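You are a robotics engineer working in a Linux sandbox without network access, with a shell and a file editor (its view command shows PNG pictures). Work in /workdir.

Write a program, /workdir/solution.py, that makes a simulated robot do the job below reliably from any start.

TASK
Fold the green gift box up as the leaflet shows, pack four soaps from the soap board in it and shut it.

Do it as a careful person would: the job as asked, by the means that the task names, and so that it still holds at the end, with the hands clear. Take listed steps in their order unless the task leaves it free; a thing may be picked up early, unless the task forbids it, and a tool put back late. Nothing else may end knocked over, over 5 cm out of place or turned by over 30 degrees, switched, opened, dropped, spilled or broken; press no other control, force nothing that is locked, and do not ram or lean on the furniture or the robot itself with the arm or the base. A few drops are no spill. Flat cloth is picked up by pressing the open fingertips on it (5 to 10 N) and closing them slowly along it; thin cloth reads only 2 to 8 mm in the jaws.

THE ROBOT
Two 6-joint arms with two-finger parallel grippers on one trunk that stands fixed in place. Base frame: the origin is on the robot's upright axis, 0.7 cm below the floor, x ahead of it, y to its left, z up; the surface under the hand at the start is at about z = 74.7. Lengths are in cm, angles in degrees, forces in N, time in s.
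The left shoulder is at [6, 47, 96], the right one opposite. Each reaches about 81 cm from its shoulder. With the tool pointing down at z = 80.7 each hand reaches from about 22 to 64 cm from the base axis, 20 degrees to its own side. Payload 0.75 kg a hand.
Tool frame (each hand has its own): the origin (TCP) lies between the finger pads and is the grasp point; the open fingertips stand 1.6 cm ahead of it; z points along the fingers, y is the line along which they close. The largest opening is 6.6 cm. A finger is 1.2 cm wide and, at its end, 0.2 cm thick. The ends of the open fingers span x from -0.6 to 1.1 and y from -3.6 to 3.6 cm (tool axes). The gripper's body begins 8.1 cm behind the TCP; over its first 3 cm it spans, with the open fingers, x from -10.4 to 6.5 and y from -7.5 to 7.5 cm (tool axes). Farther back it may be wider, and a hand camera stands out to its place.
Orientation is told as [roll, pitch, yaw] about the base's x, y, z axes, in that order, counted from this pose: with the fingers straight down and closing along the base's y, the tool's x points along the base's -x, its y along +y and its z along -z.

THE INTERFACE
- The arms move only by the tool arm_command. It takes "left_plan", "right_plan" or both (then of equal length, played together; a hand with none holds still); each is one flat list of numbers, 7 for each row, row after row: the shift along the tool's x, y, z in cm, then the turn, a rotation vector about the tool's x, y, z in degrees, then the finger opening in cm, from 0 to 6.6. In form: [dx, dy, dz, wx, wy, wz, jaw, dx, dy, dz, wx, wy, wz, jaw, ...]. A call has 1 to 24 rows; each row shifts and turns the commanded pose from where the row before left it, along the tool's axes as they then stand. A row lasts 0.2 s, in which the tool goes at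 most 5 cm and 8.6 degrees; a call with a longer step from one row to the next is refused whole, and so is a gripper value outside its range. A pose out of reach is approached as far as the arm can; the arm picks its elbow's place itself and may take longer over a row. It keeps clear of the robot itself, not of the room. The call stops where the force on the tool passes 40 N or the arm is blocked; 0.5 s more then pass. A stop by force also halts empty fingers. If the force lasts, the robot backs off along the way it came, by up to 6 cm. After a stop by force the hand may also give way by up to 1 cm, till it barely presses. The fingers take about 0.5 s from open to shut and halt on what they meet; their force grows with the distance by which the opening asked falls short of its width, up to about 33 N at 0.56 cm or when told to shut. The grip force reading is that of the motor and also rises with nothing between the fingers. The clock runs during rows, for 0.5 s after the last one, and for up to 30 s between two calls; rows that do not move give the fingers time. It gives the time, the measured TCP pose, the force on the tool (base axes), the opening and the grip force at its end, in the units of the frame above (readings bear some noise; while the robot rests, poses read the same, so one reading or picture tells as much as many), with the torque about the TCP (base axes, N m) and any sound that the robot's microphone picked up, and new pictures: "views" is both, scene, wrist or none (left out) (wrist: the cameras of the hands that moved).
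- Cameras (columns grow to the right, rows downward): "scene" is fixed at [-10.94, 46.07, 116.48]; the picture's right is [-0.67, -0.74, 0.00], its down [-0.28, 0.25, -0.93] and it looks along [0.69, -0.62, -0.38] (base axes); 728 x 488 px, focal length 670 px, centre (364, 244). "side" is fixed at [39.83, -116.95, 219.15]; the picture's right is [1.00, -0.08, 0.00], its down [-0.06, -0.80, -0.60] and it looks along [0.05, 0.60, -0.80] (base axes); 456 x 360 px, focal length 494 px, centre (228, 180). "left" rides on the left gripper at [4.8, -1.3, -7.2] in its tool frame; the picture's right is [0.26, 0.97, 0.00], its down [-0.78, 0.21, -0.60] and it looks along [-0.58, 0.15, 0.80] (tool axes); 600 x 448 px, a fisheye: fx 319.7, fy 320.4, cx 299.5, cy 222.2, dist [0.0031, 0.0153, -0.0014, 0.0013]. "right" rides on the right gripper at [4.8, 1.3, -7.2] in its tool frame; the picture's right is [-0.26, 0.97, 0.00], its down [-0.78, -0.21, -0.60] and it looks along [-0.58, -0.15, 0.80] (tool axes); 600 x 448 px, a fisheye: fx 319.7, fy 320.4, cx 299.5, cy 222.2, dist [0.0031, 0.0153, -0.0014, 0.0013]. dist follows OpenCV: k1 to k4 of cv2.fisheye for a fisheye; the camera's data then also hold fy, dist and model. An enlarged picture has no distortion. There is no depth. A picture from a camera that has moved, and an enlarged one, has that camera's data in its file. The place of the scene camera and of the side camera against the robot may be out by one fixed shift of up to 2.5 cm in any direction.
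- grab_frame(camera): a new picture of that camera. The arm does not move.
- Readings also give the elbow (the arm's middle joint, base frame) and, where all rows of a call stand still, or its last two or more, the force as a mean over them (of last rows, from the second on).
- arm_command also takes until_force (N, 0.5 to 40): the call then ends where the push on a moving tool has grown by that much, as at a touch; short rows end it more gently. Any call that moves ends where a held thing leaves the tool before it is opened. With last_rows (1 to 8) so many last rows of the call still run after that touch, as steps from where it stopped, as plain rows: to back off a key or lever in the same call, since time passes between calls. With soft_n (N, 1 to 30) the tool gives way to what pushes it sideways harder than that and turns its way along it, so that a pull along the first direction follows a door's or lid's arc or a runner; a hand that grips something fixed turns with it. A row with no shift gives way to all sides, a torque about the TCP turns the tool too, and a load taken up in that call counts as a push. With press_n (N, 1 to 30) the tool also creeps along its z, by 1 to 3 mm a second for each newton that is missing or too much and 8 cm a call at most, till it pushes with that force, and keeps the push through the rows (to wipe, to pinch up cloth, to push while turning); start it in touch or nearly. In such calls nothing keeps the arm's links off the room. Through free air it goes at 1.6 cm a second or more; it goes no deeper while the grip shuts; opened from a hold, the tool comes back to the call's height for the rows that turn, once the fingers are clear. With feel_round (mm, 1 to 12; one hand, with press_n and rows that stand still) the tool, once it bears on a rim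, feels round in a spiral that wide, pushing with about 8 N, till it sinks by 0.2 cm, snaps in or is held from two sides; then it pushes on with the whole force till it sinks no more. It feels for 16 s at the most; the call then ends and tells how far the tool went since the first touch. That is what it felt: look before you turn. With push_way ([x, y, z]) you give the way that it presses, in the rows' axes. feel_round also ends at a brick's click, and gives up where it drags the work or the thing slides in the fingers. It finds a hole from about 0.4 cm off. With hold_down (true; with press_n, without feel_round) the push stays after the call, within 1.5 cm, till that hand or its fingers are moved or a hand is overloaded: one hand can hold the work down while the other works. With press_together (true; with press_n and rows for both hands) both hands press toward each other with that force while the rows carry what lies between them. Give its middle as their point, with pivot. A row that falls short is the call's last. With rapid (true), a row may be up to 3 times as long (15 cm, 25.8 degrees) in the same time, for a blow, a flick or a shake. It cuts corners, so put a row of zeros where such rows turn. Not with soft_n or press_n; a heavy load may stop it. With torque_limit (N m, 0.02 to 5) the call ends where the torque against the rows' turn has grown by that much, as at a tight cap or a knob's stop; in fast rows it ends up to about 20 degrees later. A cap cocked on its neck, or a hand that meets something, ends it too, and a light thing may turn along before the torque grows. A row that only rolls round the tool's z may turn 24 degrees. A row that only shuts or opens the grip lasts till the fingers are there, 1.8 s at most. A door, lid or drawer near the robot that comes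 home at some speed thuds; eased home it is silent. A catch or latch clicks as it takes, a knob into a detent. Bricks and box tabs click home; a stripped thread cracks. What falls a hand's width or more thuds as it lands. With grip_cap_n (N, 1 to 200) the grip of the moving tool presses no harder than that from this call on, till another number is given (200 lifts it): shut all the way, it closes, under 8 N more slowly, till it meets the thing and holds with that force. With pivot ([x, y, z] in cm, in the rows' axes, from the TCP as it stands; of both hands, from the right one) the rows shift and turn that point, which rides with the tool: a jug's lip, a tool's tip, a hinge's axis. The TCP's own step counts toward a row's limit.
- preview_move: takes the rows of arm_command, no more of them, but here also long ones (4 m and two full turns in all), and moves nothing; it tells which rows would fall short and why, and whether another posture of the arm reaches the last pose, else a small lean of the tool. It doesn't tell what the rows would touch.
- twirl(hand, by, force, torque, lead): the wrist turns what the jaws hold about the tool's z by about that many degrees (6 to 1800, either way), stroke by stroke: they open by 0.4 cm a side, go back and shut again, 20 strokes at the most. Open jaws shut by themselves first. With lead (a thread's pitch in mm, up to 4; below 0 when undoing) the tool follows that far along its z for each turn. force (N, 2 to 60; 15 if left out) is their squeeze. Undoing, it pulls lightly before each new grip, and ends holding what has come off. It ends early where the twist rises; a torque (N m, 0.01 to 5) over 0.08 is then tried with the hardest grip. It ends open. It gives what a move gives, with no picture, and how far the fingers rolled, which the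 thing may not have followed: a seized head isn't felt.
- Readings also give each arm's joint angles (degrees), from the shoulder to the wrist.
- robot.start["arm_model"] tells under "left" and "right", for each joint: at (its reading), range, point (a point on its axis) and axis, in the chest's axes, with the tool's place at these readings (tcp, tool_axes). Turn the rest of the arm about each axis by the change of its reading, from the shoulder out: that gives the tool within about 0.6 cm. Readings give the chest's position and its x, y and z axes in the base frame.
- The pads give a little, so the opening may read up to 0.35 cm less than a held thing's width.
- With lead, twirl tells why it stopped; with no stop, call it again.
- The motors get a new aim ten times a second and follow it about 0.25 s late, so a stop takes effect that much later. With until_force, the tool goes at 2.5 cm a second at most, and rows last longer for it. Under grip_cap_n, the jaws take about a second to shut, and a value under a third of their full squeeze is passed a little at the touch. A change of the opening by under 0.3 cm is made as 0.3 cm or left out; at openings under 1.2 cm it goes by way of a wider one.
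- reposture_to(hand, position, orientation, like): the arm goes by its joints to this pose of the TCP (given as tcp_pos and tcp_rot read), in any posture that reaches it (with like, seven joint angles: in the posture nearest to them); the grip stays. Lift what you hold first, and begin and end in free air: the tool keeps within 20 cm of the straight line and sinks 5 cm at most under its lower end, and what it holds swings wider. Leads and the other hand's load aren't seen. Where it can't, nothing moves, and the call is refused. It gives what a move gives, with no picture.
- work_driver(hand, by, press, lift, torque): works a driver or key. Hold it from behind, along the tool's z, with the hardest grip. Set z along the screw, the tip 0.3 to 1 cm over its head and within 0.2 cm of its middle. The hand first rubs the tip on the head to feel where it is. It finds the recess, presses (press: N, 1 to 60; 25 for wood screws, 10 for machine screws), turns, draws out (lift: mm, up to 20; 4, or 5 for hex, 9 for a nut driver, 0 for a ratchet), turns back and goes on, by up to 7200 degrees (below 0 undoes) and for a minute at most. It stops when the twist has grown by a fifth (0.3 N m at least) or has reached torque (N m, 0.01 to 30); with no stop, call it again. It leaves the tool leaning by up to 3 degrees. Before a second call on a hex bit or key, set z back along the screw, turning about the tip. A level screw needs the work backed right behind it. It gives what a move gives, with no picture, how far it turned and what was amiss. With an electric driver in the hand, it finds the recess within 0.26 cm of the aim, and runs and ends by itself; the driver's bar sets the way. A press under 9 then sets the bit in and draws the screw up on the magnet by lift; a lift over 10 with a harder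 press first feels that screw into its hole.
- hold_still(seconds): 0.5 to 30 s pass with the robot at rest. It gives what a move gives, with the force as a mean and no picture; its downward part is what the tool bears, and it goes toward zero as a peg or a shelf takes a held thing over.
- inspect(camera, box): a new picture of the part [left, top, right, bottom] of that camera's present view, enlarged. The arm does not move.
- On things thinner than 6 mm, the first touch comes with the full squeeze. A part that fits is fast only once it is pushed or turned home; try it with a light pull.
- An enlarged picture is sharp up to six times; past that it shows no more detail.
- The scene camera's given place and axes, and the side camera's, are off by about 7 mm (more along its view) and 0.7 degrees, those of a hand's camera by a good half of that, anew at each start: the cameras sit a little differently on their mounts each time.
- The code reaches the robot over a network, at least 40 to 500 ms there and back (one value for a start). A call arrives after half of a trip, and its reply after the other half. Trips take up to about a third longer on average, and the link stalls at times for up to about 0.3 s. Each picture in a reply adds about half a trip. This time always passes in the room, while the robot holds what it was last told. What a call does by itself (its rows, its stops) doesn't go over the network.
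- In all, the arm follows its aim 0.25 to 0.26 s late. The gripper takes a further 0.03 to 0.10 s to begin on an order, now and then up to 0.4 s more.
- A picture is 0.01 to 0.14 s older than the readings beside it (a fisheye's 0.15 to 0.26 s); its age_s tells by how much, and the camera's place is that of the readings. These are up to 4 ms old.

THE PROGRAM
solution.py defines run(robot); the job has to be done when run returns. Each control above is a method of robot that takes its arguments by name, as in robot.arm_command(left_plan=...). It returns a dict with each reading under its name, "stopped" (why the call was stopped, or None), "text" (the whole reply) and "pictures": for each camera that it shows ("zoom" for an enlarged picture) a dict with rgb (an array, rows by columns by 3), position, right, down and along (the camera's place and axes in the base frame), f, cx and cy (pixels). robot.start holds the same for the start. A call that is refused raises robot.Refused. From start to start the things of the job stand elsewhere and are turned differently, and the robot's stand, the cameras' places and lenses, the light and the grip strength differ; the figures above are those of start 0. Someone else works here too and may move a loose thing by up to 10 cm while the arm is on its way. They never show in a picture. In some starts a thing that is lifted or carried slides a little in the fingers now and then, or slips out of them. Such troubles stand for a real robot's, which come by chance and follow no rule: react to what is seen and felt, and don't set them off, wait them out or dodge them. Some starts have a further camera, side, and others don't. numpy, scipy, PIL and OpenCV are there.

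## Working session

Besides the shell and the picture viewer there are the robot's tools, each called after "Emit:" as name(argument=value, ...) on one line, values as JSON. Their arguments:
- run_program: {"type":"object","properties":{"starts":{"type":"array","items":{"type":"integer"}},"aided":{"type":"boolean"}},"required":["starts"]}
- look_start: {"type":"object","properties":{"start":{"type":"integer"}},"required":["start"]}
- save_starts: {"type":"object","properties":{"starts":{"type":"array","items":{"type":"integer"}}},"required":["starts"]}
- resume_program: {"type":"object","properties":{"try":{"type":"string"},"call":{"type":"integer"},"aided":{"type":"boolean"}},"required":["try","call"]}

Start 0 reads:
clock: 0.0
left_tcp_pos: [27.56, 9.2, 107.19]
left_tcp_rot: [0.6, 0.3, 0.0]
left_wrist_force: [0.0, 0.2, -0.3]
left_moment: [0.05, 0.01, 0.01]
left_finger_gap: 6.59
left_finger_force: 0.1
left_joint angles: [60.3, 16.1, 0.0, 66.3, 0.0, 98.3, 60.3]
left_elbow: [12.91, 34.78, 123.22]
right_tcp_pos: [37.66, -18.24, 101.05]
right_tcp_rot: [-0.5, 0.4, 0.0]
right_wrist_force: [0.4, -0.2, 0.2]
right_moment: [-0.04, 0.03, 0.05]
right_finger_gap: 6.59
right_finger_force: 0.1
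right_joint angles: [42.2, 14.1, 0.0, 80.8, 0.0, 85.7, 42.2]
right_elbow: [15.69, -38.2, 123.6]
chest position: [-0.01, -0.01, 96.01]
chest axes: [[1.0, 0.0002, 0.0], [-0.0002, 1.0, 0.0], [0.0, 0.0, 1.0]]
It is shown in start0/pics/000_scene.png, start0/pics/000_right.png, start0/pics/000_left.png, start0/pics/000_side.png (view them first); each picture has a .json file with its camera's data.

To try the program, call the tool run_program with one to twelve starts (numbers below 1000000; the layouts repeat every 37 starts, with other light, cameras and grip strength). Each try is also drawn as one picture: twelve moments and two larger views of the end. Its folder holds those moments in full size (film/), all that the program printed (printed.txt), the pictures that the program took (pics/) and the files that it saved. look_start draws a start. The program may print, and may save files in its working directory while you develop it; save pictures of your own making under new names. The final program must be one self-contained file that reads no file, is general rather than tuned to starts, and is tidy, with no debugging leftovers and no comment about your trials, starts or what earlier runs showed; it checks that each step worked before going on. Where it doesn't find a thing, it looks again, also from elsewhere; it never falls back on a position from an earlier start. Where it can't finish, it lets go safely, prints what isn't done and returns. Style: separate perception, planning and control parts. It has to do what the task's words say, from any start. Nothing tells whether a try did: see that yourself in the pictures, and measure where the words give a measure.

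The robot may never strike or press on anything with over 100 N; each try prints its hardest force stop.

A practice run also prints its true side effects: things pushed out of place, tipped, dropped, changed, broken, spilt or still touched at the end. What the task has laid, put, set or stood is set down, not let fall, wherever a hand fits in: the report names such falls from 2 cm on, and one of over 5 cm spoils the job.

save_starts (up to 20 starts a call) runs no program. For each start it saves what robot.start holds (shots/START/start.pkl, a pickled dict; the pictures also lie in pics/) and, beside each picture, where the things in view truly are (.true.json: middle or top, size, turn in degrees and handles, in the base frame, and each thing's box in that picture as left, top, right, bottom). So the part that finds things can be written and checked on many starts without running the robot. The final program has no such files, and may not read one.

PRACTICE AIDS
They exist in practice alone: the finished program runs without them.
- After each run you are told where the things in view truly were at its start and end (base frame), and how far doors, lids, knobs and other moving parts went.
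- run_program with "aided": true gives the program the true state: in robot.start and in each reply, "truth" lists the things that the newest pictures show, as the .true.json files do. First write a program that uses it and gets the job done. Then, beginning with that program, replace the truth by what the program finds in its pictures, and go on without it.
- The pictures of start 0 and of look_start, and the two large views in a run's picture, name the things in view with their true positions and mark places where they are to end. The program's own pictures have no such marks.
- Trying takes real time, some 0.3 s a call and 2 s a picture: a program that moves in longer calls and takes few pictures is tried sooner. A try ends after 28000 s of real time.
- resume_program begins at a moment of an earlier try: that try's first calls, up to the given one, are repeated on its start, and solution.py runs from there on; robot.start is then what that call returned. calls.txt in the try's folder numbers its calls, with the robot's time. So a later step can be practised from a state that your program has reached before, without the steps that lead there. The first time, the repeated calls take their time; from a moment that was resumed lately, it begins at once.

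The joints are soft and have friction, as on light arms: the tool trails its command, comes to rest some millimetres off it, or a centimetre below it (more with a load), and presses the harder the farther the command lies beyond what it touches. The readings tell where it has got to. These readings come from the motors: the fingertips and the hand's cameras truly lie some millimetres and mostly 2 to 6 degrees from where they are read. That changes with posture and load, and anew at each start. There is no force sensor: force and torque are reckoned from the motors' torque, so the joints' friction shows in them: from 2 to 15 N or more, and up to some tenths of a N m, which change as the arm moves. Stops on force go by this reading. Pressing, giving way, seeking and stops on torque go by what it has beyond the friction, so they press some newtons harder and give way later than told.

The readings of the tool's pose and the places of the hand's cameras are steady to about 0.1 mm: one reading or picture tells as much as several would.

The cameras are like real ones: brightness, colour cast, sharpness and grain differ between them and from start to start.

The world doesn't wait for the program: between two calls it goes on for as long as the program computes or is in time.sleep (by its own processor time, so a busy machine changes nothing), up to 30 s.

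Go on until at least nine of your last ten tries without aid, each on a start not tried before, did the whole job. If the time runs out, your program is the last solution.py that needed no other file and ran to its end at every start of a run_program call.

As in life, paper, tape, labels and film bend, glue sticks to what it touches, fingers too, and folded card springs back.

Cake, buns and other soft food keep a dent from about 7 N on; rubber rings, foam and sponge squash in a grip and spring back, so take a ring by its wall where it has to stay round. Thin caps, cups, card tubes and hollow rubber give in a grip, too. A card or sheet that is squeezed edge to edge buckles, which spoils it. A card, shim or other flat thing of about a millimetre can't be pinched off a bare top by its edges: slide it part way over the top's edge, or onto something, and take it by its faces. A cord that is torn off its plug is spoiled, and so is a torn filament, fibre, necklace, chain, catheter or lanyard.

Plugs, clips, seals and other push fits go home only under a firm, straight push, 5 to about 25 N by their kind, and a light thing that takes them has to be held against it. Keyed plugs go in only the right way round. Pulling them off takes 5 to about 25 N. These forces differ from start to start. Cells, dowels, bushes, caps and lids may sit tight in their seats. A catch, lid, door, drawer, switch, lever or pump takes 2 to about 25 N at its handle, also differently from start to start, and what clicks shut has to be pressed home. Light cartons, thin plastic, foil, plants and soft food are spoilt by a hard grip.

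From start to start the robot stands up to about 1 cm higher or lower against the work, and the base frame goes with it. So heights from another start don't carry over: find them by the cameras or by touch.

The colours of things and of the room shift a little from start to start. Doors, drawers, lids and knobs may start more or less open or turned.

```bash
cd /workdir; ls -laR . | head -50; cat start0/pics/*.json; nproc; python3 -V; pip list 2>/dev/null | head -50
```

```text
.:
total 16
drwxr-xr-x  4 agent agent 4096 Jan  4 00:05 .
drwxr-xr-x 22 root  root  4096 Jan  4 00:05 ..
drwxr-xr-x  2 agent agent 4096 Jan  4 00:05 pics
drwxr-xr-x  3 agent agent 4096 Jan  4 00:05 start0

./pics:
total 8
drwxr-xr-x 2 agent agent 4096 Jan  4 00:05 .
drwxr-xr-x 4 agent agent 4096 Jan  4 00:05 ..

./start0:
total 12
drwxr-xr-x 3 agent agent 4096 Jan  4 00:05 .
drwxr-xr-x 4 agent agent 4096 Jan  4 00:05 ..
drwxr-xr-x 2 agent agent 4096 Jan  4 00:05 pics

./start0/pics:
total 1668
drwxr-xr-x 2 agent agent   4096 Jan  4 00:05 .
drwxr-xr-x 3 agent agent   4096 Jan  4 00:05 ..
-rw-r--r-- 1 agent agent    271 Jan  1  1970 000_left.json
-rw-r--r-- 1 agent agent 438223 Jan  1  1970 000_left.png
-rw-r--r-- 1 agent agent    274 Jan  1  1970 000_right.json
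-rw-r--r-- 1 agent agent 355892 Jan  1  1970 000_right.png
-rw-r--r-- 1 agent agent    196 Jan  1  1970 000_scene.json
-rw-r--r-- 1 agent agent 598338 Jan  1  1970 000_scene.png
-rw-r--r-- 1 agent agent    197 Jan  1  1970 000_side.json
-rw-r--r-- 1 agent agent 285825 Jan  1  1970 000_side.png
{"position": [22.61, 7.85, 114.38], "right": [-0.2548, 0.9669, 0.0122], "down": [0.7779, 0.1974, 0.5966], "along": [0.5744, 0.1616, -0.8024], "f": 319.7, "cx": 299.5, "cy": 222.2, "fy": 320.4, "dist": [0.0031, 0.0153, -0.0014, 0.0013], "model": "fisheye", "age_s": 0.164}{"position": [32.84, -16.84, 108.34], "right": [0.2572, 0.9663, -0.0085], "down": [0.7789, -0.2021, 0.5937], "along": [0.5719, -0.1593, -0.8046], "f": 319.7, "cx": 299.5, "cy": 222.2, "fy": 320.4, "dist": [0.0031, 0.0153, -0.0014, 0.0013], "model": "fisheye", "age_s": 0.24}{"position": [-10.94, 46.07, 116.48], "right": [-0.672, -0.7405, 0.0], "down": [-0.2789, 0.2531, -0.9264], "along": [0.686, -0.6226, -0.3766], "f": 670.4, "cx": 364.0, "cy": 244.0, "age_s": 0.047}{"position": [39.83, -116.95, 219.15], "right": [0.9968, -0.0801, 0.0], "down": [-0.064, -0.7971, -0.6005], "along": [0.0481, 0.5986, -0.7996], "f": 494.5, "cx": 228.0, "cy": 180.0, "age_s": 0.072}2
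Python 3.13.15
```

View /workdir/start0/pics/000_scene.png

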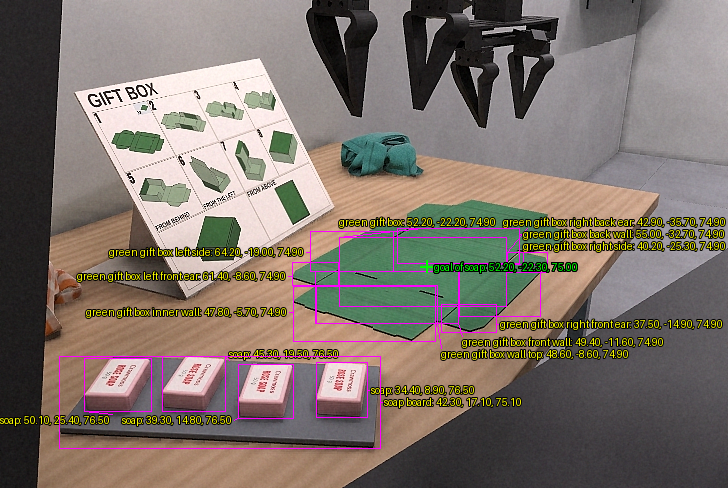

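View /workdir/start0/pics/000_right.png

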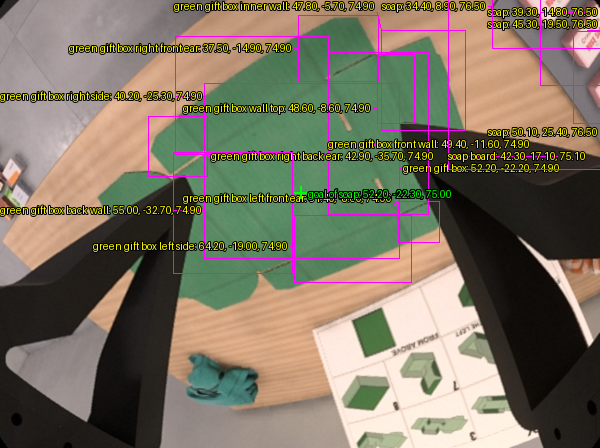

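View /workdir/start0/pics/000_left.png

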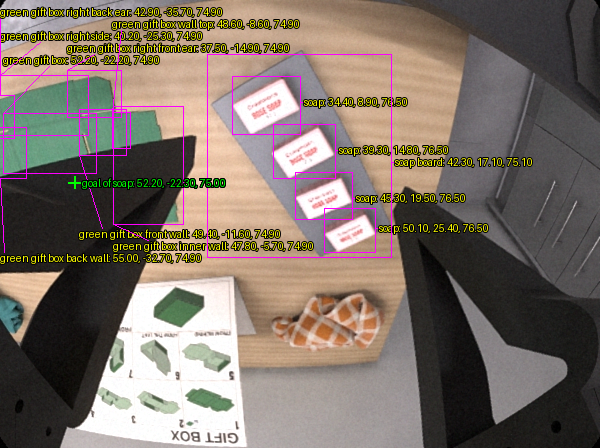

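View /workdir/start0/pics/000_side.png

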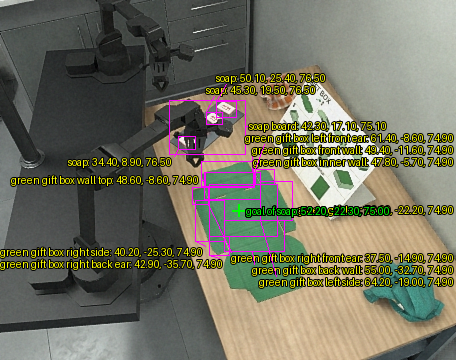

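Emit:
save_starts(starts=[0,1,2,3,4,5,6,7,8,9,10,11,12,13,14,15,16,17,18,19])

```text
shots/0: start.pkl, pics/000_scene.true.json, pics/000_right.true.json, pics/000_left.true.json, pics/000_side.true.json
shots/1: start.pkl, pics/000_scene.true.json, pics/000_right.true.json, pics/000_left.true.json, pics/000_side.true.json
shots/2: start.pkl, pics/000_scene.true.json, pics/000_right.true.json, pics/000_left.true.json, pics/000_side.true.json
shots/3: start.pkl, pics/000_scene.true.json, pics/000_right.true.json, pics/000_left.true.json, pics/000_side.true.json
shots/4: start.pkl, pics/000_scene.true.json, pics/000_right.true.json, pics/000_left.true.json, pics/000_side.true.json
shots/5: start.pkl, pics/000_scene.true.json, pics/000_right.true.json, pics/000_left.true.json, pics/000_side.true.json
shots/6: start.pkl, pics/000_scene.true.json, pics/000_right.true.json, pics/000_left.true.json, pics/000_side.true.json
shots/7: start.pkl, pics/000_scene.true.json, pics/000_right.true.json, pics/000_left.true.json, pics/000_side.true.json
shots/8: start.pkl, pics/000_scene.true.json, pics/000_right.true.json, pics/000_left.true.json, pics/000_side.true.json
shots/9: start.pkl, pics/000_scene.true.json, pics/000_right.true.json, pics/000_left.true.json, pics/000_side.true.json
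shots/10: start.pkl, pics/000_scene.true.json, pics/000_right.true.json, pics/000_left.true.json, pics/000_side.true.json
shots/11: start.pkl, pics/000_scene.true.json, pics/000_right.true.json, pics/000_left.true.json, pics/000_side.true.json
shots/12: start.pkl, pics/000_scene.true.json, pics/000_right.true.json, pics/000_left.true.json, pics/000_side.true.json
shots/13: start.pkl, pics/000_scene.true.json, pics/000_right.true.json, pics/000_left.true.json, pics/000_side.true.json
shots/14: start.pkl, pics/000_scene.true.json, pics/000_right.true.json, pics/000_left.true.json, pics/000_side.true.json
shots/15: start.pkl, pics/000_scene.true.json, pics/000_right.true.json, pics/000_left.true.json, pics/000_side.true.json
shots/16: start.pkl, pics/000_scene.true.json, pics/000_right.true.json, pics/000_left.true.json, pics/000_side.true.json
shots/17: start.pkl, pics/000_scene.true.json, pics/000_right.true.json, pics/000_left.true.json, pics/000_side.true.json
shots/18: start.pkl, pics/000_scene.true.json, pics/000_right.true.json, pics/000_left.true.json, pics/000_side.true.json
shots/19: start.pkl, pics/000_scene.true.json, pics/000_right.true.json, pics/000_left.true.json, pics/000_side.true.json
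```

```bash
cd /workdir; ls -R shots/0; cat shots/0/pics/*scene.true.json; python3 -c "
import pickle
d=pickle.load(open('shots/0/start.pkl','rb'))
for k,v in d.items():
    if k!='pictures': print(k,':',v)
print({k:list(v.keys()) for k,v in d['pictures'].items()})
"; python3 -c "import cv2,scipy,numpy;print(cv2.__version__,scipy.__version__,numpy.__version__)"; python3 -c "import matplotlib"; python3 -c "import mujoco"; which gcc; free -g
```

```text
shots/0:
pics
start.pkl

shots/0/pics:
000_left.json
000_left.png
000_left.true.json
000_right.json
000_right.png
000_right.true.json
000_scene.json
000_scene.png
000_scene.true.json
000_side.json
000_side.png
000_side.true.json
{"time_s": 0.0, "things": [{"name": "green gift box", "centre": [52.2, -22.2, 74.9], "size": [19.3, 16.3, 0.3], "yaw": -165.0, "tilt": 0, "foot_top_z": [74.7, 75.0], "box": [339, 237, 506, 306]}, {"name": "soap", "centre": [45.3, 19.5, 76.5], "size": [6.8, 4.4, 2.0], "yaw": 131.0, "tilt": 0, "foot_top_z": [75.5, 77.5], "box": [162, 356, 225, 411]}, {"name": "green gift box inside", "top": [52.2, -22.3, 75.0], "size": [16.6, 12.6], "yaw": -165.0}, {"name": "soap", "centre": [39.3, 14.8, 76.5], "size": [6.8, 4.4, 2.0], "yaw": 135.0, "tilt": 0, "foot_top_z": [75.5, 77.5], "box": [238, 364, 293, 418]}, {"name": "soap", "centre": [50.1, 25.4, 76.5], "size": [6.8, 4.4, 2.0], "yaw": 136.0, "tilt": 0, "foot_top_z": [75.5, 77.5], "box": [84, 358, 151, 411]}, {"name": "soap", "centre": [34.4, 8.9, 76.5], "size": [6.8, 4.4, 2.0], "yaw": 132.0, "tilt": 0, "foot_top_z": [75.5, 77.5], "box": [316, 362, 367, 417]}, {"name": "green gift box right front ear", "centre": [37.5, -14.9, 74.9], "handles": [[37.3, -12.6, 74.9]], "moves": "turns", "axis": [0.97, 0.25, 0.0], "pivot": [38.1, -17.8, 74.9], "now": -0.0, "shut_open":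 [90.0, 0.0], "box": [441, 304, 496, 332]}, {"name": "green gift box right side", "centre": [40.2, -25.3, 74.9], "moves": "turns", "axis": [-0.25, 0.97, 0.0], "pivot": [42.8, -24.6, 74.9], "now": 0.0, "shut_open": [90.0, 0.0], "box": [459, 264, 540, 316]}, {"name": "green gift box front wall", "centre": [49.4, -11.6, 74.9], "moves": "turns", "axis": [0.97, 0.25, 0.0], "pivot": [50.1, -14.3, 74.9], "now": -0.0, "shut_open": [90.0, 0.0], "box": [315, 271, 458, 323]}, {"name": "green gift box wall top", "centre": [48.6, -8.6, 74.9], "moves": "turns", "axis": [0.97, 0.25, 0.0], "pivot": [48.7, -8.9, 74.9], "now": -0.0, "shut_open": [90.0, 0.0], "box": [316, 285, 437, 323]}, {"name": "green gift box inner wall", "centre": [47.8, -5.7, 74.9], "handles": [[47.4, -3.8, 74.9]], "moves": "turns", "axis": [0.97, 0.25, 0.0], "pivot": [48.5, -8.3, 74.9], "now": -0.0, "shut_open": [90.0, 0.0], "box": [293, 286, 435, 341]}, {"name": "green gift box right back ear", "centre": [42.9, -35.7, 74.9], "handles": [[43.9, -37.8, 74.9]], "moves": "turns", "axis": [-0.97, -0.25, 0.0], "pivot": [42.1, -32.9, 74.9], "now": 0.0, "shut_open": [90.0, 0.0], "box": [507, 252, 547, 272]}, {"name": "green gift box back wall", "centre": [55.0, -32.7, 74.9], "moves": "turns", "axis": [-0.97, -0.25, 0.0], "pivot": [54.3, -30.1, 74.9], "now": -0.0, "shut_open": [90.0, 0.0], "box": [397, 228, 519, 263]}, {"name": "soap board", "centre": [42.3, 17.1, 75.1], "size": [13.0, 30.0, 0.8], "yaw": 134.0, "tilt": 0, "foot_top_z": [74.7, 75.5], "box": [59, 356, 380, 448]}, {"name": "green gift box left front ear", "centre": [61.4, -8.6, 74.9], "handles": [[59.8, -6.7, 74.9]], "moves": "turns", "axis": [0.97, 0.25, 0.0], "pivot": [62.3, -11.4, 74.9], "now": -0.0, "shut_open": [90.0, 0.0], "box": [292, 262, 338, 285]}, {"name":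 "green gift box left side", "centre": [64.2, -19.0, 74.9], "moves": "turns", "axis": [0.25, -0.97, 0.0], "pivot": [61.5, -19.7, 74.9], "now": 0.0, "shut_open": [90.0, 0.0], "box": [310, 231, 393, 271]}]}stopped : None
text : clock: 0.0
left_tcp_pos: [27.56, 9.2, 107.19]
left_tcp_rot: [0.6, 0.3, 0.0]
left_wrist_force: [0.0, 0.2, -0.3]
left_moment: [0.05, 0.01, 0.01]
left_finger_gap: 6.59
left_finger_force: 0.1
left_joint angles: [60.3, 16.1, 0.0, 66.3, 0.0, 98.3, 60.3]
left_elbow: [12.91, 34.78, 123.22]
right_tcp_pos: [37.66, -18.24, 101.05]
right_tcp_rot: [-0.5, 0.4, 0.0]
right_wrist_force: [0.4, -0.2, 0.2]
right_moment: [-0.04, 0.03, 0.05]
right_finger_gap: 6.59
right_finger_force: 0.1
right_joint angles: [42.2, 14.1, 0.0, 80.8, 0.0, 85.7, 42.2]
right_elbow: [15.69, -38.2, 123.6]
chest position: [-0.01, -0.01, 96.01]
chest axes: [[1.0, 0.0002, 0.0], [-0.0002, 1.0, 0.0], [0.0, 0.0, 1.0]]
clock : 0.0
left_tcp_pos : [27.56, 9.2, 107.19]
left_tcp_rot : [0.6, 0.3, 0.0]
left_wrist_force : [0.0, 0.2, -0.3]
left_moment : [0.05, 0.01, 0.01]
left_finger_gap : 6.59
left_finger_force : 0.1
left_joint angles : [60.3, 16.1, 0.0, 66.3, 0.0, 98.3, 60.3]
left_elbow : [12.91, 34.78, 123.22]
right_tcp_pos : [37.66, -18.24, 101.05]
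right_tcp_rot : [-0.5, 0.4, 0.0]
right_wrist_force : [0.4, -0.2, 0.2]
right_moment : [-0.04, 0.03, 0.05]
right_finger_gap : 6.59
right_finger_force : 0.1
right_joint angles : [42.2, 14.1, 0.0, 80.8, 0.0, 85.7, 42.2]
right_elbow : [15.69, -38.2, 123.6]
chest position : [-0.01, -0.01, 96.01]
chest axes : [[1.0, 0.0002, 0.0], [-0.0002, 1.0, 0.0], [0.0, 0.0, 1.0]]
arm_model : {'left': {'at': [60.33, 16.08, 0.0, 66.31, -0.04, 98.33, 60.27], 'range': [[-175.0, 175.0], [-104.0, 70.0], [0.0, 0.0], [2.0, 178.0], [-175.0, 175.0], [-105.0, 126.0], [-175.0, 175.0]], 'point': [[6.0, 47.0, -4.8], [6.0, 47.0, 0.0], [6.0, 47.0, 0.0], [12.95, 34.81, 27.18], [22.76, 17.59, 29.83], [27.67, 8.97, 31.15], [27.61, 9.09, 20.68]], 'axis': [[0.0, 0.0, -1.0], [0.8689, 0.4951, 0.0], [0.0, 0.0, 0.0], [0.8689, 0.4951, 0.0], [-0.4907, 0.8612, -0.1325], [0.8688, 0.4951, 0.0007], [0.0056, -0.0112, 0.9999]], 'slides': [False, False, False, False, False, False, False], 'tcp': [27.56, 9.2, 11.18], 'tool_axes': [[-1.0, 0.0001, 0.0048], [0.0001, 0.9999, 0.0112], [-0.0048, 0.0112, -0.9999]]}, 'right': {'at': [42.24, 14.12, 0.0, 80.84, 0.0, 85.71, 42.21], 'range': [[-175.0, 175.0], [-104.0, 70.0], [0.0, 0.0], [2.0, 178.0], [-175.0, 175.0], [-105.0, 126.0], [-175.0, 175.0]], 'point': [[6.0, -47.0, -4.81], [6.0, -47.0, 0.0], [6.0, -47.0, 0.0], [15.69, -38.2, 27.64], [30.44, -24.8, 25.91], [37.82, -18.1, 25.05], [37.73, -18.19, 14.57]], 'axis': [[0.0, 0.0, 1.0], [-0.6723, 0.7403, 0.0], [0.0, 0.0, 0.0], [-0.6723, 0.7403, 0.0], [0.7375, 0.6698, -0.0865], [-0.6723, 0.7403, 0.0], [-0.0086, -0.0079, -0.9999]], 'slides': [False, False, False, False, False, False, False], 'tcp': [37.65, -18.26, 5.07], 'tool_axes': [[-1.0, 0.0002, 0.0078], [0.0001, 1.0, -0.0079], [-0.0078, -0.0079, -0.9999]]}}
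{'scene': ['position', 'right', 'down', 'along', 'f', 'cx', 'cy', 'age_s', 'rgb'], 'right': ['position', 'right', 'down', 'along', 'f', 'cx', 'cy', 'fy', 'dist', 'model', 'age_s', 'rgb'], 'left': ['position', 'right', 'down', 'along', 'f', 'cx', 'cy', 'fy', 'dist', 'model', 'age_s', 'rgb'], 'side': ['position', 'right', 'down', 'along', 'f', 'cx', 'cy', 'age_s', 'rgb']}
4.12.0 1.16.1 2.3.5
               total        used        free      shared  buff/cache   available
Mem:               3           0           3           0           0           3
Swap:              0           0           0Traceback (most recent call last):
  File "<string>", line 1, in <module>
    import matplotlib
ModuleNotFoundError: No module named 'matplotlib'
which: no gcc in (/usr/local/sbin:/usr/local/bin:/usr/sbin:/usr/bin:/sbin:/bin)
```

```bash
cd /workdir; cat > summ.py <<'E'
import json,glob,pickle,sys
import numpy as np
for s in sorted(int(p.split('/')[1]) for p in glob.glob('shots/*')):
    th={}
    soaps={}
    for f in glob.glob(f'shots/{s}/pics/*.true.json'):
        for t in json.load(open(f))['things']:
            if t['name']=='soap': soaps[tuple(t['centre'])]=t
            else: th[t['name']]=t
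    d=pickle.load(open(f'shots/{s}/start.pkl','rb'))
    b=[v for k,v in th.items() if k.endswith('gift box')]
    print(s,[ (x['name'],x['centre'],x['size'],x['yaw']) for x in b], 'board',th['soap board']['centre'],th['soap board']['size'],th['soap board']['yaw'],len(soaps),list(soaps.values())[0]['size'],list(d['pictures']), d['left_tcp_pos'],d['right_tcp_pos'])
    if len(sys.argv)>1: print('   ',sorted(th))
E
python3 summ.py; python3 summ.py 1 | grep '^  ' | sort | uniq -c
python3 -c "
from PIL import Image
for cam in ['scene','side']:
  ims=[Image.open(f'shots/{s}/pics/000_{cam}.png') for s in range(12)]
  w,h=ims[0].size
  M=Image.new('RGB',(w*3,h*4))
  for i,im in enumerate(ims): M.paste(im,(i%3*w,i//3*h))
  M.save(f'pics/m_{cam}.png')
"
```

```text
0 [('green gift box', [52.2, -22.2, 74.9], [19.3, 16.3, 0.3], -165.0)] board [42.3, 17.1, 75.1] [13.0, 30.0, 0.8] 134.0 4 [6.8, 4.4, 2.0] ['scene', 'right', 'left', 'side'] [27.56, 9.2, 107.19] [37.66, -18.24, 101.05]
1 [('green gift box', [46.8, -15.2, 73.3], [19.3, 16.3, 0.3], 160.0)] board [43.7, 19.8, 73.6] [13.0, 30.0, 0.8] 115.0 4 [6.8, 4.4, 2.0] ['scene', 'right', 'left', 'side'] [36.85, 19.85, 102.28] [28.64, -4.06, 106.49]
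2 [('green gift box', [47.7, -25.2, 74.8], [19.3, 16.3, 0.3], 161.0)] board [42.7, 15.5, 75.1] [13.0, 30.0, 0.8] -78.0 4 [6.8, 4.4, 2.0] ['scene', 'right', 'left', 'side'] [39.25, 14.26, 95.31] [33.07, -12.61, 103.72]
3 [('green gift box', [31.9, -10.5, 74.7], [19.3, 16.3, 0.3], 166.0)] board [35.9, 24.9, 75.0] [13.0, 30.0, 0.8] 26.0 4 [6.8, 4.4, 2.0] ['scene', 'right', 'left', 'side'] [33.21, 31.9, 100.03] [28.83, -2.96, 103.67]
4 [('green gift box', [42.7, -7.5, 74.9], [19.3, 16.3, 0.3], 177.0)] board [40.4, 29.7, 75.2] [13.0, 30.0, 0.8] -145.0 4 [6.8, 4.4, 2.0] ['scene', 'right', 'left', 'side'] [37.97, 34.87, 104.59] [35.36, -0.18, 95.28]
5 [('green gift box', [44.1, -23.9, 73.4], [19.3, 16.3, 0.3], 156.0)] board [45.2, 16.4, 73.7] [13.0, 30.0, 0.8] 119.0 4 [6.8, 4.4, 2.0] ['scene', 'right', 'left', 'side'] [33.54, 11.38, 100.32] [37.19, -19.01, 97.44]
6 [('green gift box', [43.0, -26.5, 73.2], [19.3, 16.3, 0.3], -156.0)] board [40.0, 14.6, 73.4] [13.0, 30.0, 0.8] -86.0 4 [6.8, 4.4, 2.0] ['scene', 'right', 'left', 'side'] [33.94, 10.16, 102.41] [36.89, -19.7, 102.68]
7 [('green gift box', [49.2, -16.9, 73.7], [19.3, 16.3, 0.3], -177.0)] board [47.2, 12.1, 74.0] [13.0, 30.0, 0.8] 92.0 4 [6.8, 4.4, 2.0] ['scene', 'right', 'left', 'side'] [32.17, 14.94, 106.04] [32.27, -14.57, 104.82]
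8 [('green gift box', [42.2, -14.3, 74.4], [19.3, 16.3, 0.3], -145.0)] board [43.9, 28.7, 74.7] [13.0, 30.0, 0.8] -35.0 4 [6.8, 4.4, 2.0] ['scene', 'right', 'left', 'side'] [40.7, 31.14, 98.14] [34.39, -7.95, 99.01]
9 [('green gift box', [36.2, -20.9, 73.3], [19.3, 16.3, 0.3], 148.0)] board [48.9, 15.5, 73.5] [13.0, 30.0, 0.8] 28.0 4 [6.8, 4.4, 2.0] ['scene', 'right', 'left', 'side'] [31.35, 16.58, 105.19] [32.05, -15.14, 104.94]
10 [('green gift box', [31.0, -22.9, 73.2], [19.3, 16.3, 0.3], 172.0)] board [41.4, 10.4, 73.4] [13.0, 30.0, 0.8] 55.0 4 [6.8, 4.4, 2.0] ['scene', 'right', 'left', 'side'] [28.26, 6.39, 104.82] [37.07, -19.27, 99.33]
11 [('green gift box', [39.4, -22.2, 73.6], [19.3, 16.3, 0.3], 161.0)] board [44.4, 9.0, 73.9] [13.0, 30.0, 0.8] 101.0 4 [6.8, 4.4, 2.0] ['scene', 'right', 'left', 'side'] [33.75, 10.77, 102.86] [35.22, -22.63, 106.42]
      1     ['green gift box', 'green gift box back wall', 'green gift box front wall', 'green gift box inner wall', 'green gift box inside', 'green gift box left back ear', 'green gift box left front ear', 'green gift box left side', 'green gift box right front ear', 'green gift box right side', 'green gift box wall top', 'soap board']
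      1     ['green gift box', 'green gift box back wall', 'green gift box front wall', 'green gift box inner wall', 'green gift box inside', 'green gift box left back ear', 'green gift box left side', 'green gift box right back ear', 'green gift box right front ear', 'green gift box right side', 'green gift box wall top', 'soap board']
      7     ['green gift box', 'green gift box back wall', 'green gift box front wall', 'green gift box inner wall', 'green gift box inside', 'green gift box left front ear', 'green gift box left side', 'green gift box right back ear', 'green gift box right front ear', 'green gift box right side', 'green gift box wall top', 'soap board']
      1     ['green gift box', 'green gift box back wall', 'green gift box front wall', 'green gift box inner wall', 'green gift box inside', 'green gift box left front ear', 'green gift box right back ear', 'green gift box right front ear', 'green gift box right lid wing', 'green gift box right side', 'green gift box wall top', 'soap board']
      1     ['green gift box', 'green gift box back wall', 'green gift box front wall', 'green gift box inner wall', 'green gift box inside', 'green gift box left side', 'green gift box right back ear', 'green gift box right front ear', 'green gift box right lid wing', 'green gift box right side', 'green gift box wall top', 'soap board']
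      1     ['green gift box', 'green gift box back wall', 'green gift box front wall', 'green gift box inner wall', 'green gift box inside', 'green gift box right back ear', 'green gift box right front ear', 'green gift box right lid wing', 'green gift box right side', 'green gift box wall top', 'soap board']Traceback (most recent call last):
  File "/workdir/summ.py", line 12, in <module>
    print(s,[ (x['name'],x['centre'],x['size'],x['yaw']) for x in b], 'board',th['soap board']['centre'],th['soap board']['size'],th['soap board']['yaw'],len(soaps),list(soaps.values())[0]['size'],list(d['pictures']), d['left_tcp_pos'],d['right_tcp_pos'])
                                                                              ~~^^^^^^^^^^^^^^
KeyError: 'soap board'
Traceback (most recent call last):
  File "/workdir/summ.py", line 12, in <module>
    print(s,[ (x['name'],x['centre'],x['size'],x['yaw']) for x in b], 'board',th['soap board']['centre'],th['soap board']['size'],th['soap board']['yaw'],len(soaps),list(soaps.values())[0]['size'],list(d['pictures']), d['left_tcp_pos'],d['right_tcp_pos'])
                                                                              ~~^^^^^^^^^^^^^^
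KeyError: 'soap board'
```

View /workdir/pics/m_scene.png

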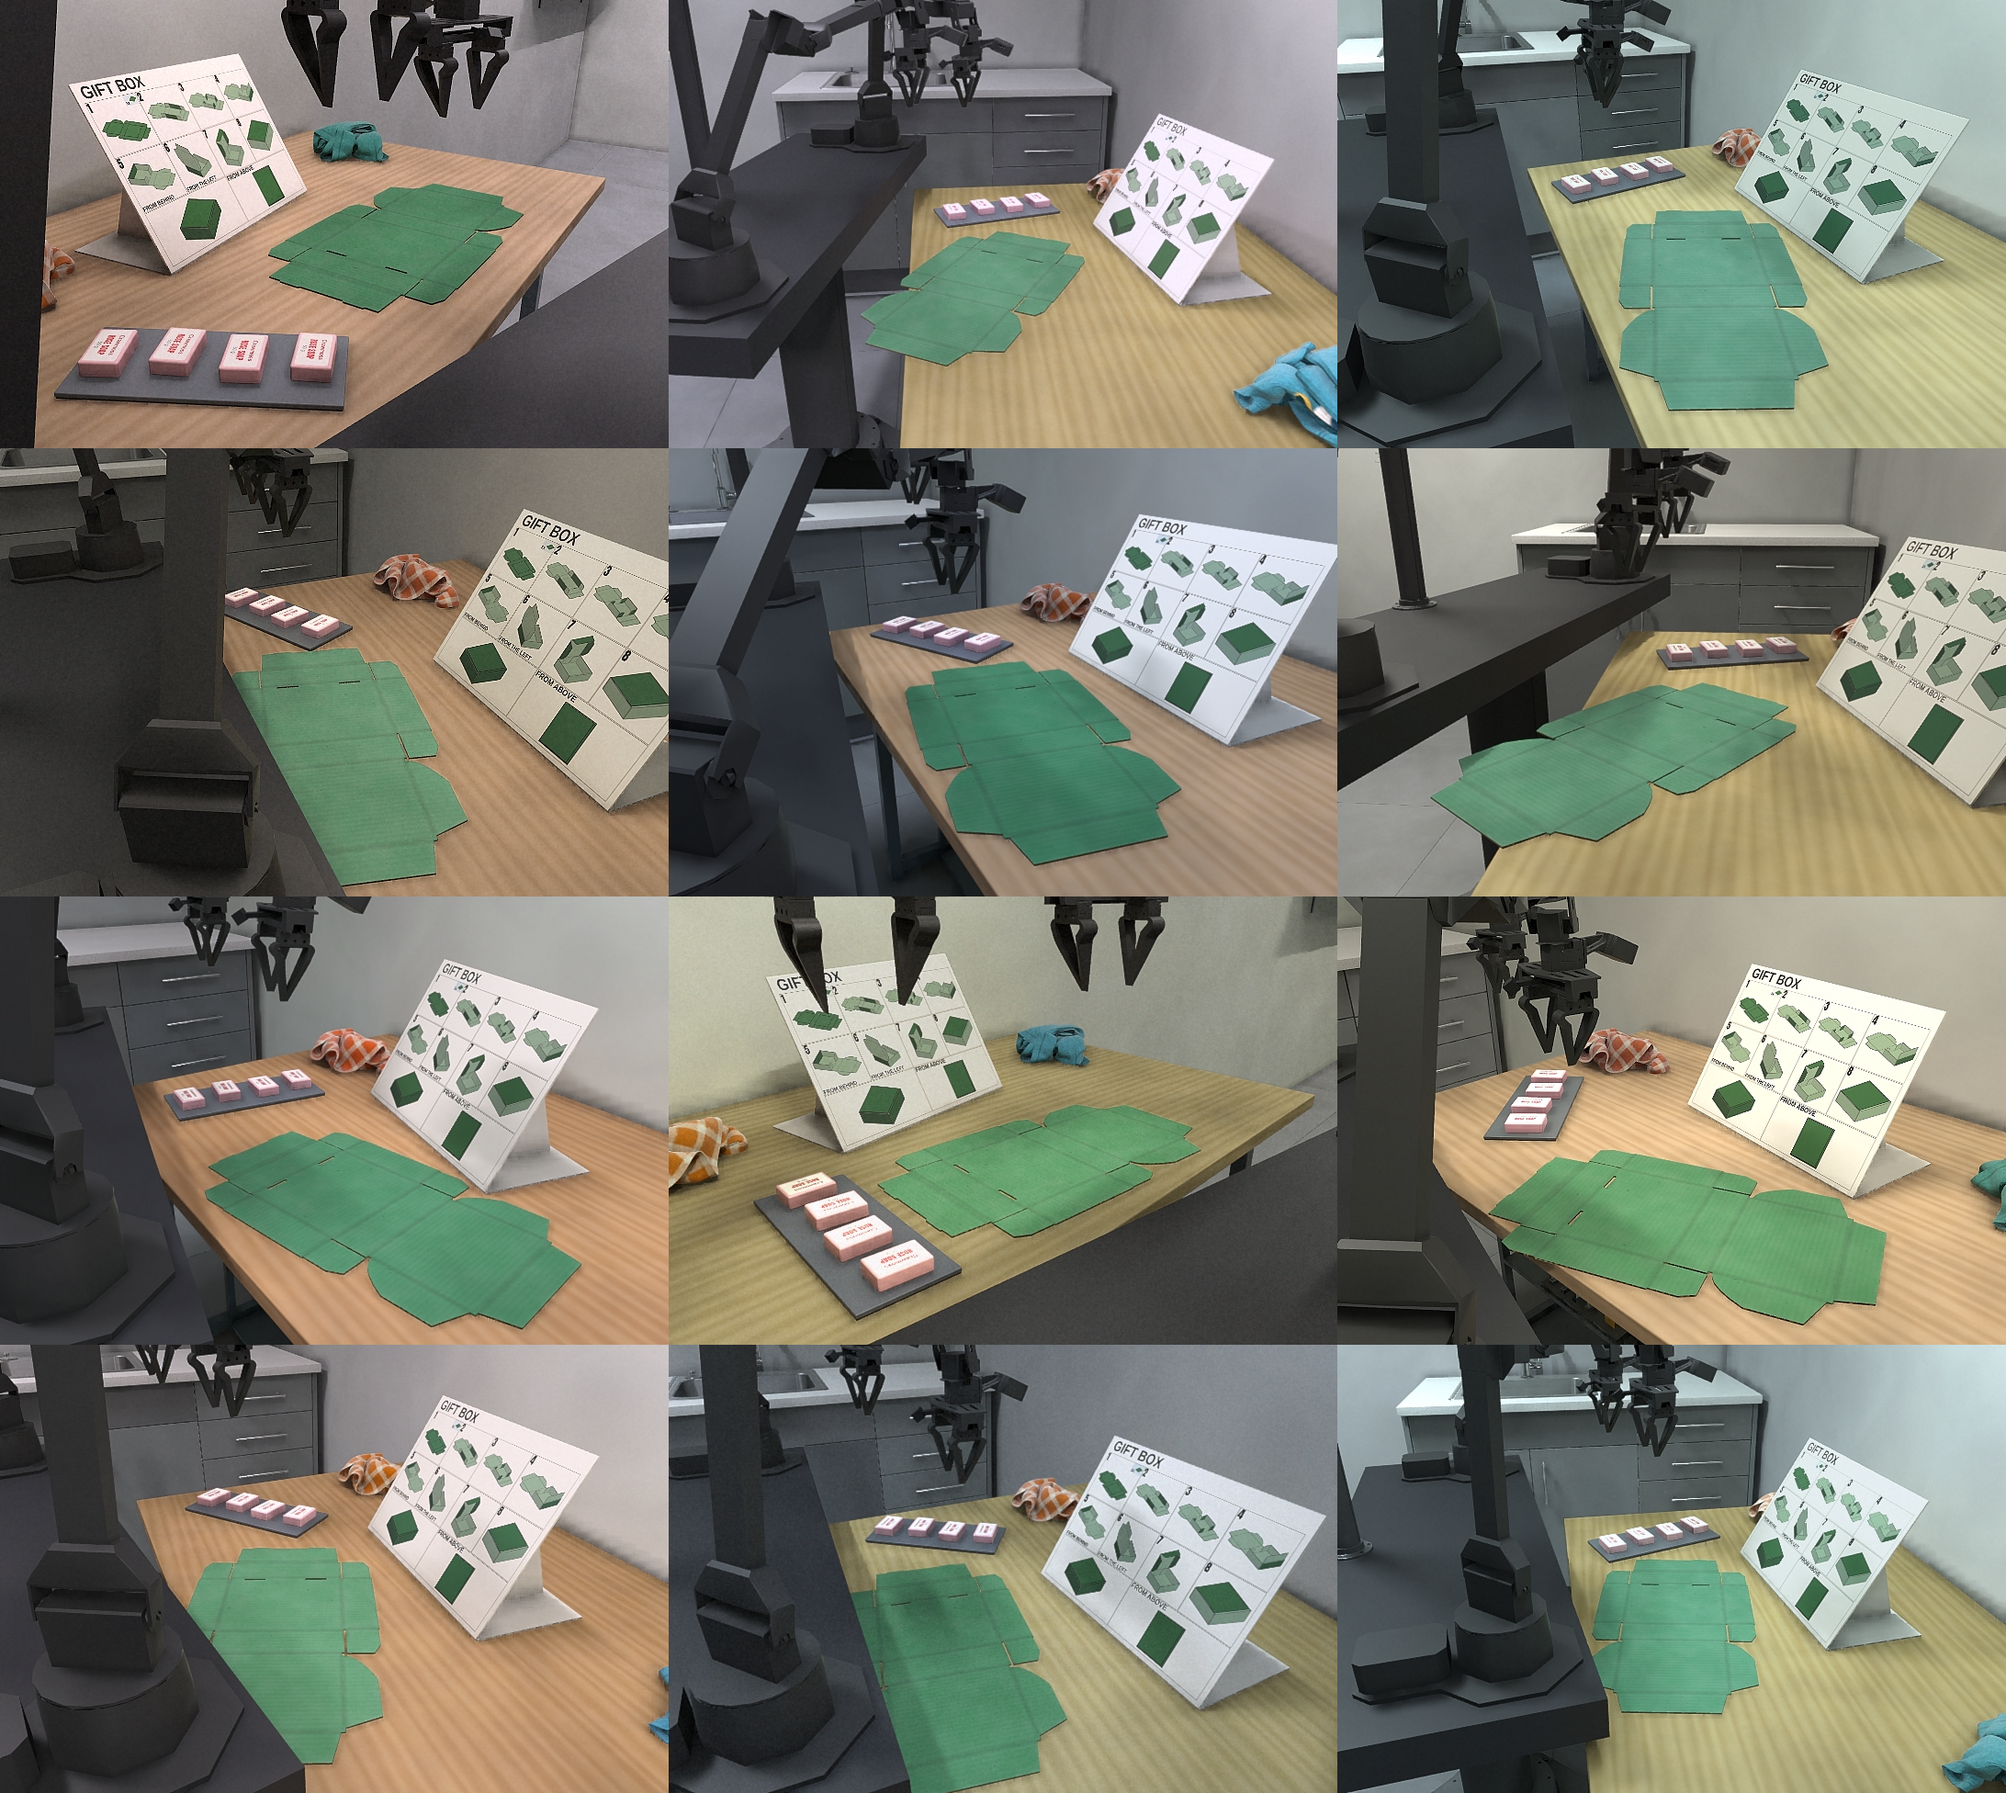

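Emit:
save_starts(starts=[20,21,22,23,24,25,26,27,28,29,30,31,32,33,34,35,36,37,38,39])

```text
shots/20: start.pkl, pics/000_scene.true.json, pics/000_right.true.json, pics/000_left.true.json, pics/000_side.true.json
shots/21: start.pkl, pics/000_scene.true.json, pics/000_right.true.json, pics/000_left.true.json, pics/000_side.true.json
shots/22: start.pkl, pics/000_scene.true.json, pics/000_right.true.json, pics/000_left.true.json, pics/000_side.true.json
shots/23: start.pkl, pics/000_scene.true.json, pics/000_right.true.json, pics/000_left.true.json, pics/000_side.true.json
shots/24: start.pkl, pics/000_scene.true.json, pics/000_right.true.json, pics/000_left.true.json, pics/000_side.true.json
shots/25: start.pkl, pics/000_scene.true.json, pics/000_right.true.json, pics/000_left.true.json, pics/000_side.true.json
shots/26: start.pkl, pics/000_scene.true.json, pics/000_right.true.json, pics/000_left.true.json, pics/000_side.true.json
shots/27: start.pkl, pics/000_scene.true.json, pics/000_right.true.json, pics/000_left.true.json, pics/000_side.true.json
shots/28: start.pkl, pics/000_scene.true.json, pics/000_right.true.json, pics/000_left.true.json, pics/000_side.true.json
shots/29: start.pkl, pics/000_scene.true.json, pics/000_right.true.json, pics/000_left.true.json, pics/000_side.true.json
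shots/30: start.pkl, pics/000_scene.true.json, pics/000_right.true.json, pics/000_left.true.json, pics/000_side.true.json
shots/31: start.pkl, pics/000_scene.true.json, pics/000_right.true.json, pics/000_left.true.json, pics/000_side.true.json
shots/32: start.pkl, pics/000_scene.true.json, pics/000_right.true.json, pics/000_left.true.json, pics/000_side.true.json
shots/33: start.pkl, pics/000_scene.true.json, pics/000_right.true.json, pics/000_left.true.json, pics/000_side.true.json
shots/34: start.pkl, pics/000_scene.true.json, pics/000_right.true.json, pics/000_left.true.json, pics/000_side.true.json
shots/35: start.pkl, pics/000_scene.true.json, pics/000_right.true.json, pics/000_left.true.json, pics/000_side.true.json
shots/36: start.pkl, pics/000_scene.true.json, pics/000_right.true.json, pics/000_left.true.json, pics/000_side.true.json
shots/37: start.pkl, pics/000_scene.true.json, pics/000_right.true.json, pics/000_left.true.json, pics/000_side.true.json
shots/38: start.pkl, pics/000_scene.true.json, pics/000_right.true.json, pics/000_left.true.json, pics/000_side.true.json
shots/39: start.pkl, pics/000_scene.true.json, pics/000_right.true.json, pics/000_left.true.json, pics/000_side.true.json
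```

```bash
cd /workdir; cat > summ.py <<'E'
import json,glob,pickle,sys
import numpy as np
for s in sorted(int(p.split('/')[1]) for p in glob.glob('shots/*')):
    th={}
    soaps={}
    for f in glob.glob(f'shots/{s}/pics/*.true.json'):
        for t in json.load(open(f))['things']:
            if t['name']=='soap': soaps[tuple(t['centre'])]=t
            else: th[t['name']]=t
    d=pickle.load(open(f'shots/{s}/start.pkl','rb'))
    b=th['green gift box']; sb=th.get('soap board',{})
    print(s,b['centre'],b['size'],(b['yaw'])%360-180, 'board',sb.get('centre'),sb.get('yaw',0)%180,len(soaps),len(d['pictures']), d['pictures']['scene']['position'],d['pictures'].get('side',{}).get('position'), [k for k in th if 'gift' not in k and 'soap' not in k])
E
python3 summ.py
cat > solution.py <<'E'
def run(robot):
    for box in ([380,70,700,330],[420,80,560,190],[540,100,690,210],[385,140,530,230],[500,170,650,270],[380,190,620,330],[450,85,510,130]):
        robot.inspect(camera='scene', box=box)
    for t in robot.start['truth']: print(t)
    r=robot.inspect(camera='side', box=[100,100,356,360])
    for t in r['truth']: print(t)
E
```

```text
0 [52.2, -22.2, 74.9] [19.3, 16.3, 0.3] 15.0 board [42.3, 17.1, 75.1] 134.0 4 4 [-10.94  46.07 116.48] [  39.83 -116.95  219.15] []
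1 [46.8, -15.2, 73.3] [19.3, 16.3, 0.3] -20.0 board [43.7, 19.8, 73.6] 115.0 4 4 [  59.11 -127.53  127.  ] [ 31.04 -64.11 158.56] []
2 [47.7, -25.2, 74.8] [19.3, 16.3, 0.3] -19.0 board [42.7, 15.5, 75.1] 102.0 4 4 [ 14.43 -95.54 123.06] [   1.35 -152.12  175.  ] []
3 [31.9, -10.5, 74.7] [19.3, 16.3, 0.3] -14.0 board [35.9, 24.9, 75.0] 26.0 4 4 [  4.61 -81.53 126.23] [ 70.34  34.91 162.13] []
4 [42.7, -7.5, 74.9] [19.3, 16.3, 0.3] -3.0 board [40.4, 29.7, 75.2] 35.0 4 4 [ 17.03 -81.78 114.24] [  -8.16 -119.78  191.48] []
5 [44.1, -23.9, 73.4] [19.3, 16.3, 0.3] -24.0 board [45.2, 16.4, 73.7] 119.0 4 4 [  70.08 -102.67  110.09] [-22.99  16.03 143.84] []
6 [43.0, -26.5, 73.2] [19.3, 16.3, 0.3] 24.0 board [40.0, 14.6, 73.4] 94.0 4 4 [ 13.4  -99.73 120.39] [ -56.63 -126.34  168.76] []
7 [49.2, -16.9, 73.7] [19.3, 16.3, 0.3] 3.0 board [47.2, 12.1, 74.0] 92.0 4 4 [-13.44  35.91 115.78] [ 57.33 -87.05 137.01] []
8 [42.2, -14.3, 74.4] [19.3, 16.3, 0.3] 35.0 board [43.9, 28.7, 74.7] 145.0 4 4 [  3.34 -80.54 125.  ] [ -4.85  67.81 185.86] []
9 [36.2, -20.9, 73.3] [19.3, 16.3, 0.3] -32.0 board [48.9, 15.5, 73.5] 28.0 4 4 [  0.35 -89.91 121.1 ] [ 92.88  29.23 148.91] []
10 [31.0, -22.9, 73.2] [19.3, 16.3, 0.3] -8.0 board [41.4, 10.4, 73.4] 55.0 4 4 [ 11.19 -93.85 124.74] [ 76.39   8.18 158.22] []
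11 [39.4, -22.2, 73.6] [19.3, 16.3, 0.3] -19.0 board [44.4, 9.0, 73.9] 101.0 4 4 [   4.93 -124.64  134.96] [ 68.86  30.11 149.95] []
12 [42.4, -22.9, 74.9] [19.3, 16.3, 0.3] 2.0 board None 0 4 4 [  5.93 -92.45 127.84] [ -5.27  65.68 171.83] []
13 [28.4, -14.2, 74.3] [19.3, 16.3, 0.3] 13.0 board [32.1, 27.1, 74.5] 17.0 4 4 [  5.4   81.69 106.14] [ -25.93 -121.45  192.81] []
14 [34.1, -13.3, 73.8] [19.3, 16.3, 0.3] -10.0 board [45.6, 19.6, 74.0] 76.0 4 4 [ 25.69 101.63 124.49] [ -1.59  98.97 198.37] []
15 [56.1, -18.6, 74.1] [19.3, 16.3, 0.3] 72.0 board [38.9, 14.5, 74.3] 133.0 4 4 [  58.68 -102.97  105.1 ] [ 71.59 -67.38 161.79] ['orange towel']
16 [26.4, -16.8, 74.3] [19.3, 16.3, 0.3] 1.0 board [37.0, 22.9, 74.5] 10.0 4 4 [ 62.15  70.11 125.38] [ -40.9  -132.87  173.12] []
17 [32.0, -27.3, 74.1] [19.3, 16.3, 0.3] -19.0 board None 0 4 4 [ 19.45  97.57 116.66] [-18.88 -60.89 147.09] []
18 [51.3, -16.6, 74.4] [19.3, 16.3, 0.3] 39.0 board [42.1, 14.4, 74.6] 88.0 4 4 [ 22.89 -94.56 111.31] [  60.68 -102.46  175.88] []
19 [46.5, -9.1, 73.2] [19.3, 16.3, 0.3] 8.0 board [42.9, 25.9, 73.4] 113.0 4 4 [ 17.1  -85.46 109.24] [ -8.35  41.53 137.96] ['orange towel']
20 [48.1, -9.4, 73.9] [19.3, 16.3, 0.3] 27.0 board [50.5, 25.9, 74.1] 110.0 4 4 [ 54.97 -91.95 113.25] [   6.63 -107.29  151.71] []
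21 [43.7, -24.4, 74.9] [19.3, 16.3, 0.3] -37.0 board [51.9, 17.7, 75.1] 40.0 4 4 [  -9.87 -124.44  118.84] [  8.98 -74.25 150.53] []
22 [35.2, -16.0, 74.2] [19.3, 16.3, 0.3] -17.0 board None 0 4 4 [ 45.86 113.78 114.71] [ 22.23 140.14 216.98] []
23 [43.4, -15.8, 74.5] [19.3, 16.3, 0.3] 5.0 board [42.2, 21.4, 74.8] 44.0 4 4 [ 16.31  79.86 115.93] [  5.92 -77.93 141.6 ] []
24 [43.8, -15.6, 73.5] [19.3, 16.3, 0.3] 8.0 board [40.3, 13.8, 73.7] 112.0 4 4 [  38.22 -127.79  126.37] [ 38.85 -64.22 157.7 ] []
25 [31.2, -29.9, 73.2] [19.3, 16.3, 0.3] -3.0 board None 0 4 4 [ 16.37  63.38 115.66] [-72.39 -92.16 199.51] []
26 [33.5, -27.0, 74.3] [19.3, 16.3, 0.3] -27.0 board [40.8, 6.3, 74.6] 98.0 4 4 [   1.57 -100.35  111.54] [ -11.77 -150.92  178.16] []
27 [41.7, -25.2, 74.1] [19.3, 16.3, 0.3] 5.0 board [37.2, 14.0, 74.4] 21.0 4 4 [ 25.14  65.41 124.44] [ 16.2  -80.56 145.6 ] []
28 [33.6, -17.0, 74.9] [19.3, 16.3, 0.3] -8.0 board None 0 4 4 [ 13.3   78.68 119.88] [ 93.9   18.66 164.76] []
29 [39.2, -27.7, 75.0] [19.3, 16.3, 0.3] -30.0 board [49.5, 9.2, 75.3] 39.0 4 4 [ 10.52 -97.86 122.  ] [ -7.91  48.98 182.75] []
30 [31.1, -28.3, 73.6] [19.3, 16.3, 0.3] 12.0 board [40.4, 12.2, 73.8] 68.0 4 4 [  27.96 -106.47  110.61] [ 16.37 -74.21 158.69] []
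31 [48.5, -24.6, 73.2] [19.3, 16.3, 0.3] 2.0 board None 0 4 4 [  3.6  -90.86 125.91] [ -57.93 -109.56  184.1 ] []
32 [32.8, -36.0, 73.5] [19.3, 16.3, 0.3] -1.0 board [42.6, 1.9, 73.8] 67.0 4 4 [ 38.63  53.19 114.33] [  5.53 -97.9  136.63] []
33 [40.0, -16.3, 73.4] [19.3, 16.3, 0.3] -20.0 board [37.5, 20.3, 73.6] 112.0 4 4 [ 25.39  75.17 106.37] [-34.09 -89.84 148.64] []
34 [38.1, -23.9, 73.7] [19.3, 16.3, 0.3] -7.0 board [38.2, 15.7, 74.0] 152.0 4 4 [ 24.65 -99.63 115.26] [   2.91 -107.99  221.94] []
35 [54.0, -32.4, 74.6] [19.3, 16.3, 0.3] -14.0 board [51.3, 8.1, 74.8] 28.0 4 4 [-15.83  36.02 109.74] [  6.43 -81.22 144.84] []
36 [40.9, -20.7, 74.2] [19.3, 16.3, 0.3] -29.0 board None 0 4 4 [  11.64 -127.54  125.15] [-14.11  75.54 165.29] []
37 [52.2, -22.2, 75.1] [19.3, 16.3, 0.3] 15.0 board [42.3, 17.1, 75.3] 134.0 4 4 [  48.41 -136.19  111.46] [ 35.   -86.36 141.83] []
38 [46.8, -15.2, 74.2] [19.3, 16.3, 0.3] -20.0 board [43.7, 19.8, 74.4] 115.0 4 4 [ 16.2  -91.69 104.24] [ -2.38  27.89 152.75] []
39 [47.7, -25.2, 74.0] [19.3, 16.3, 0.3] -19.0 board [42.7, 15.5, 74.3] 102.0 4 4 [  9.97 -92.94 124.3 ] [ -29.88 -140.93  170.35] []
```

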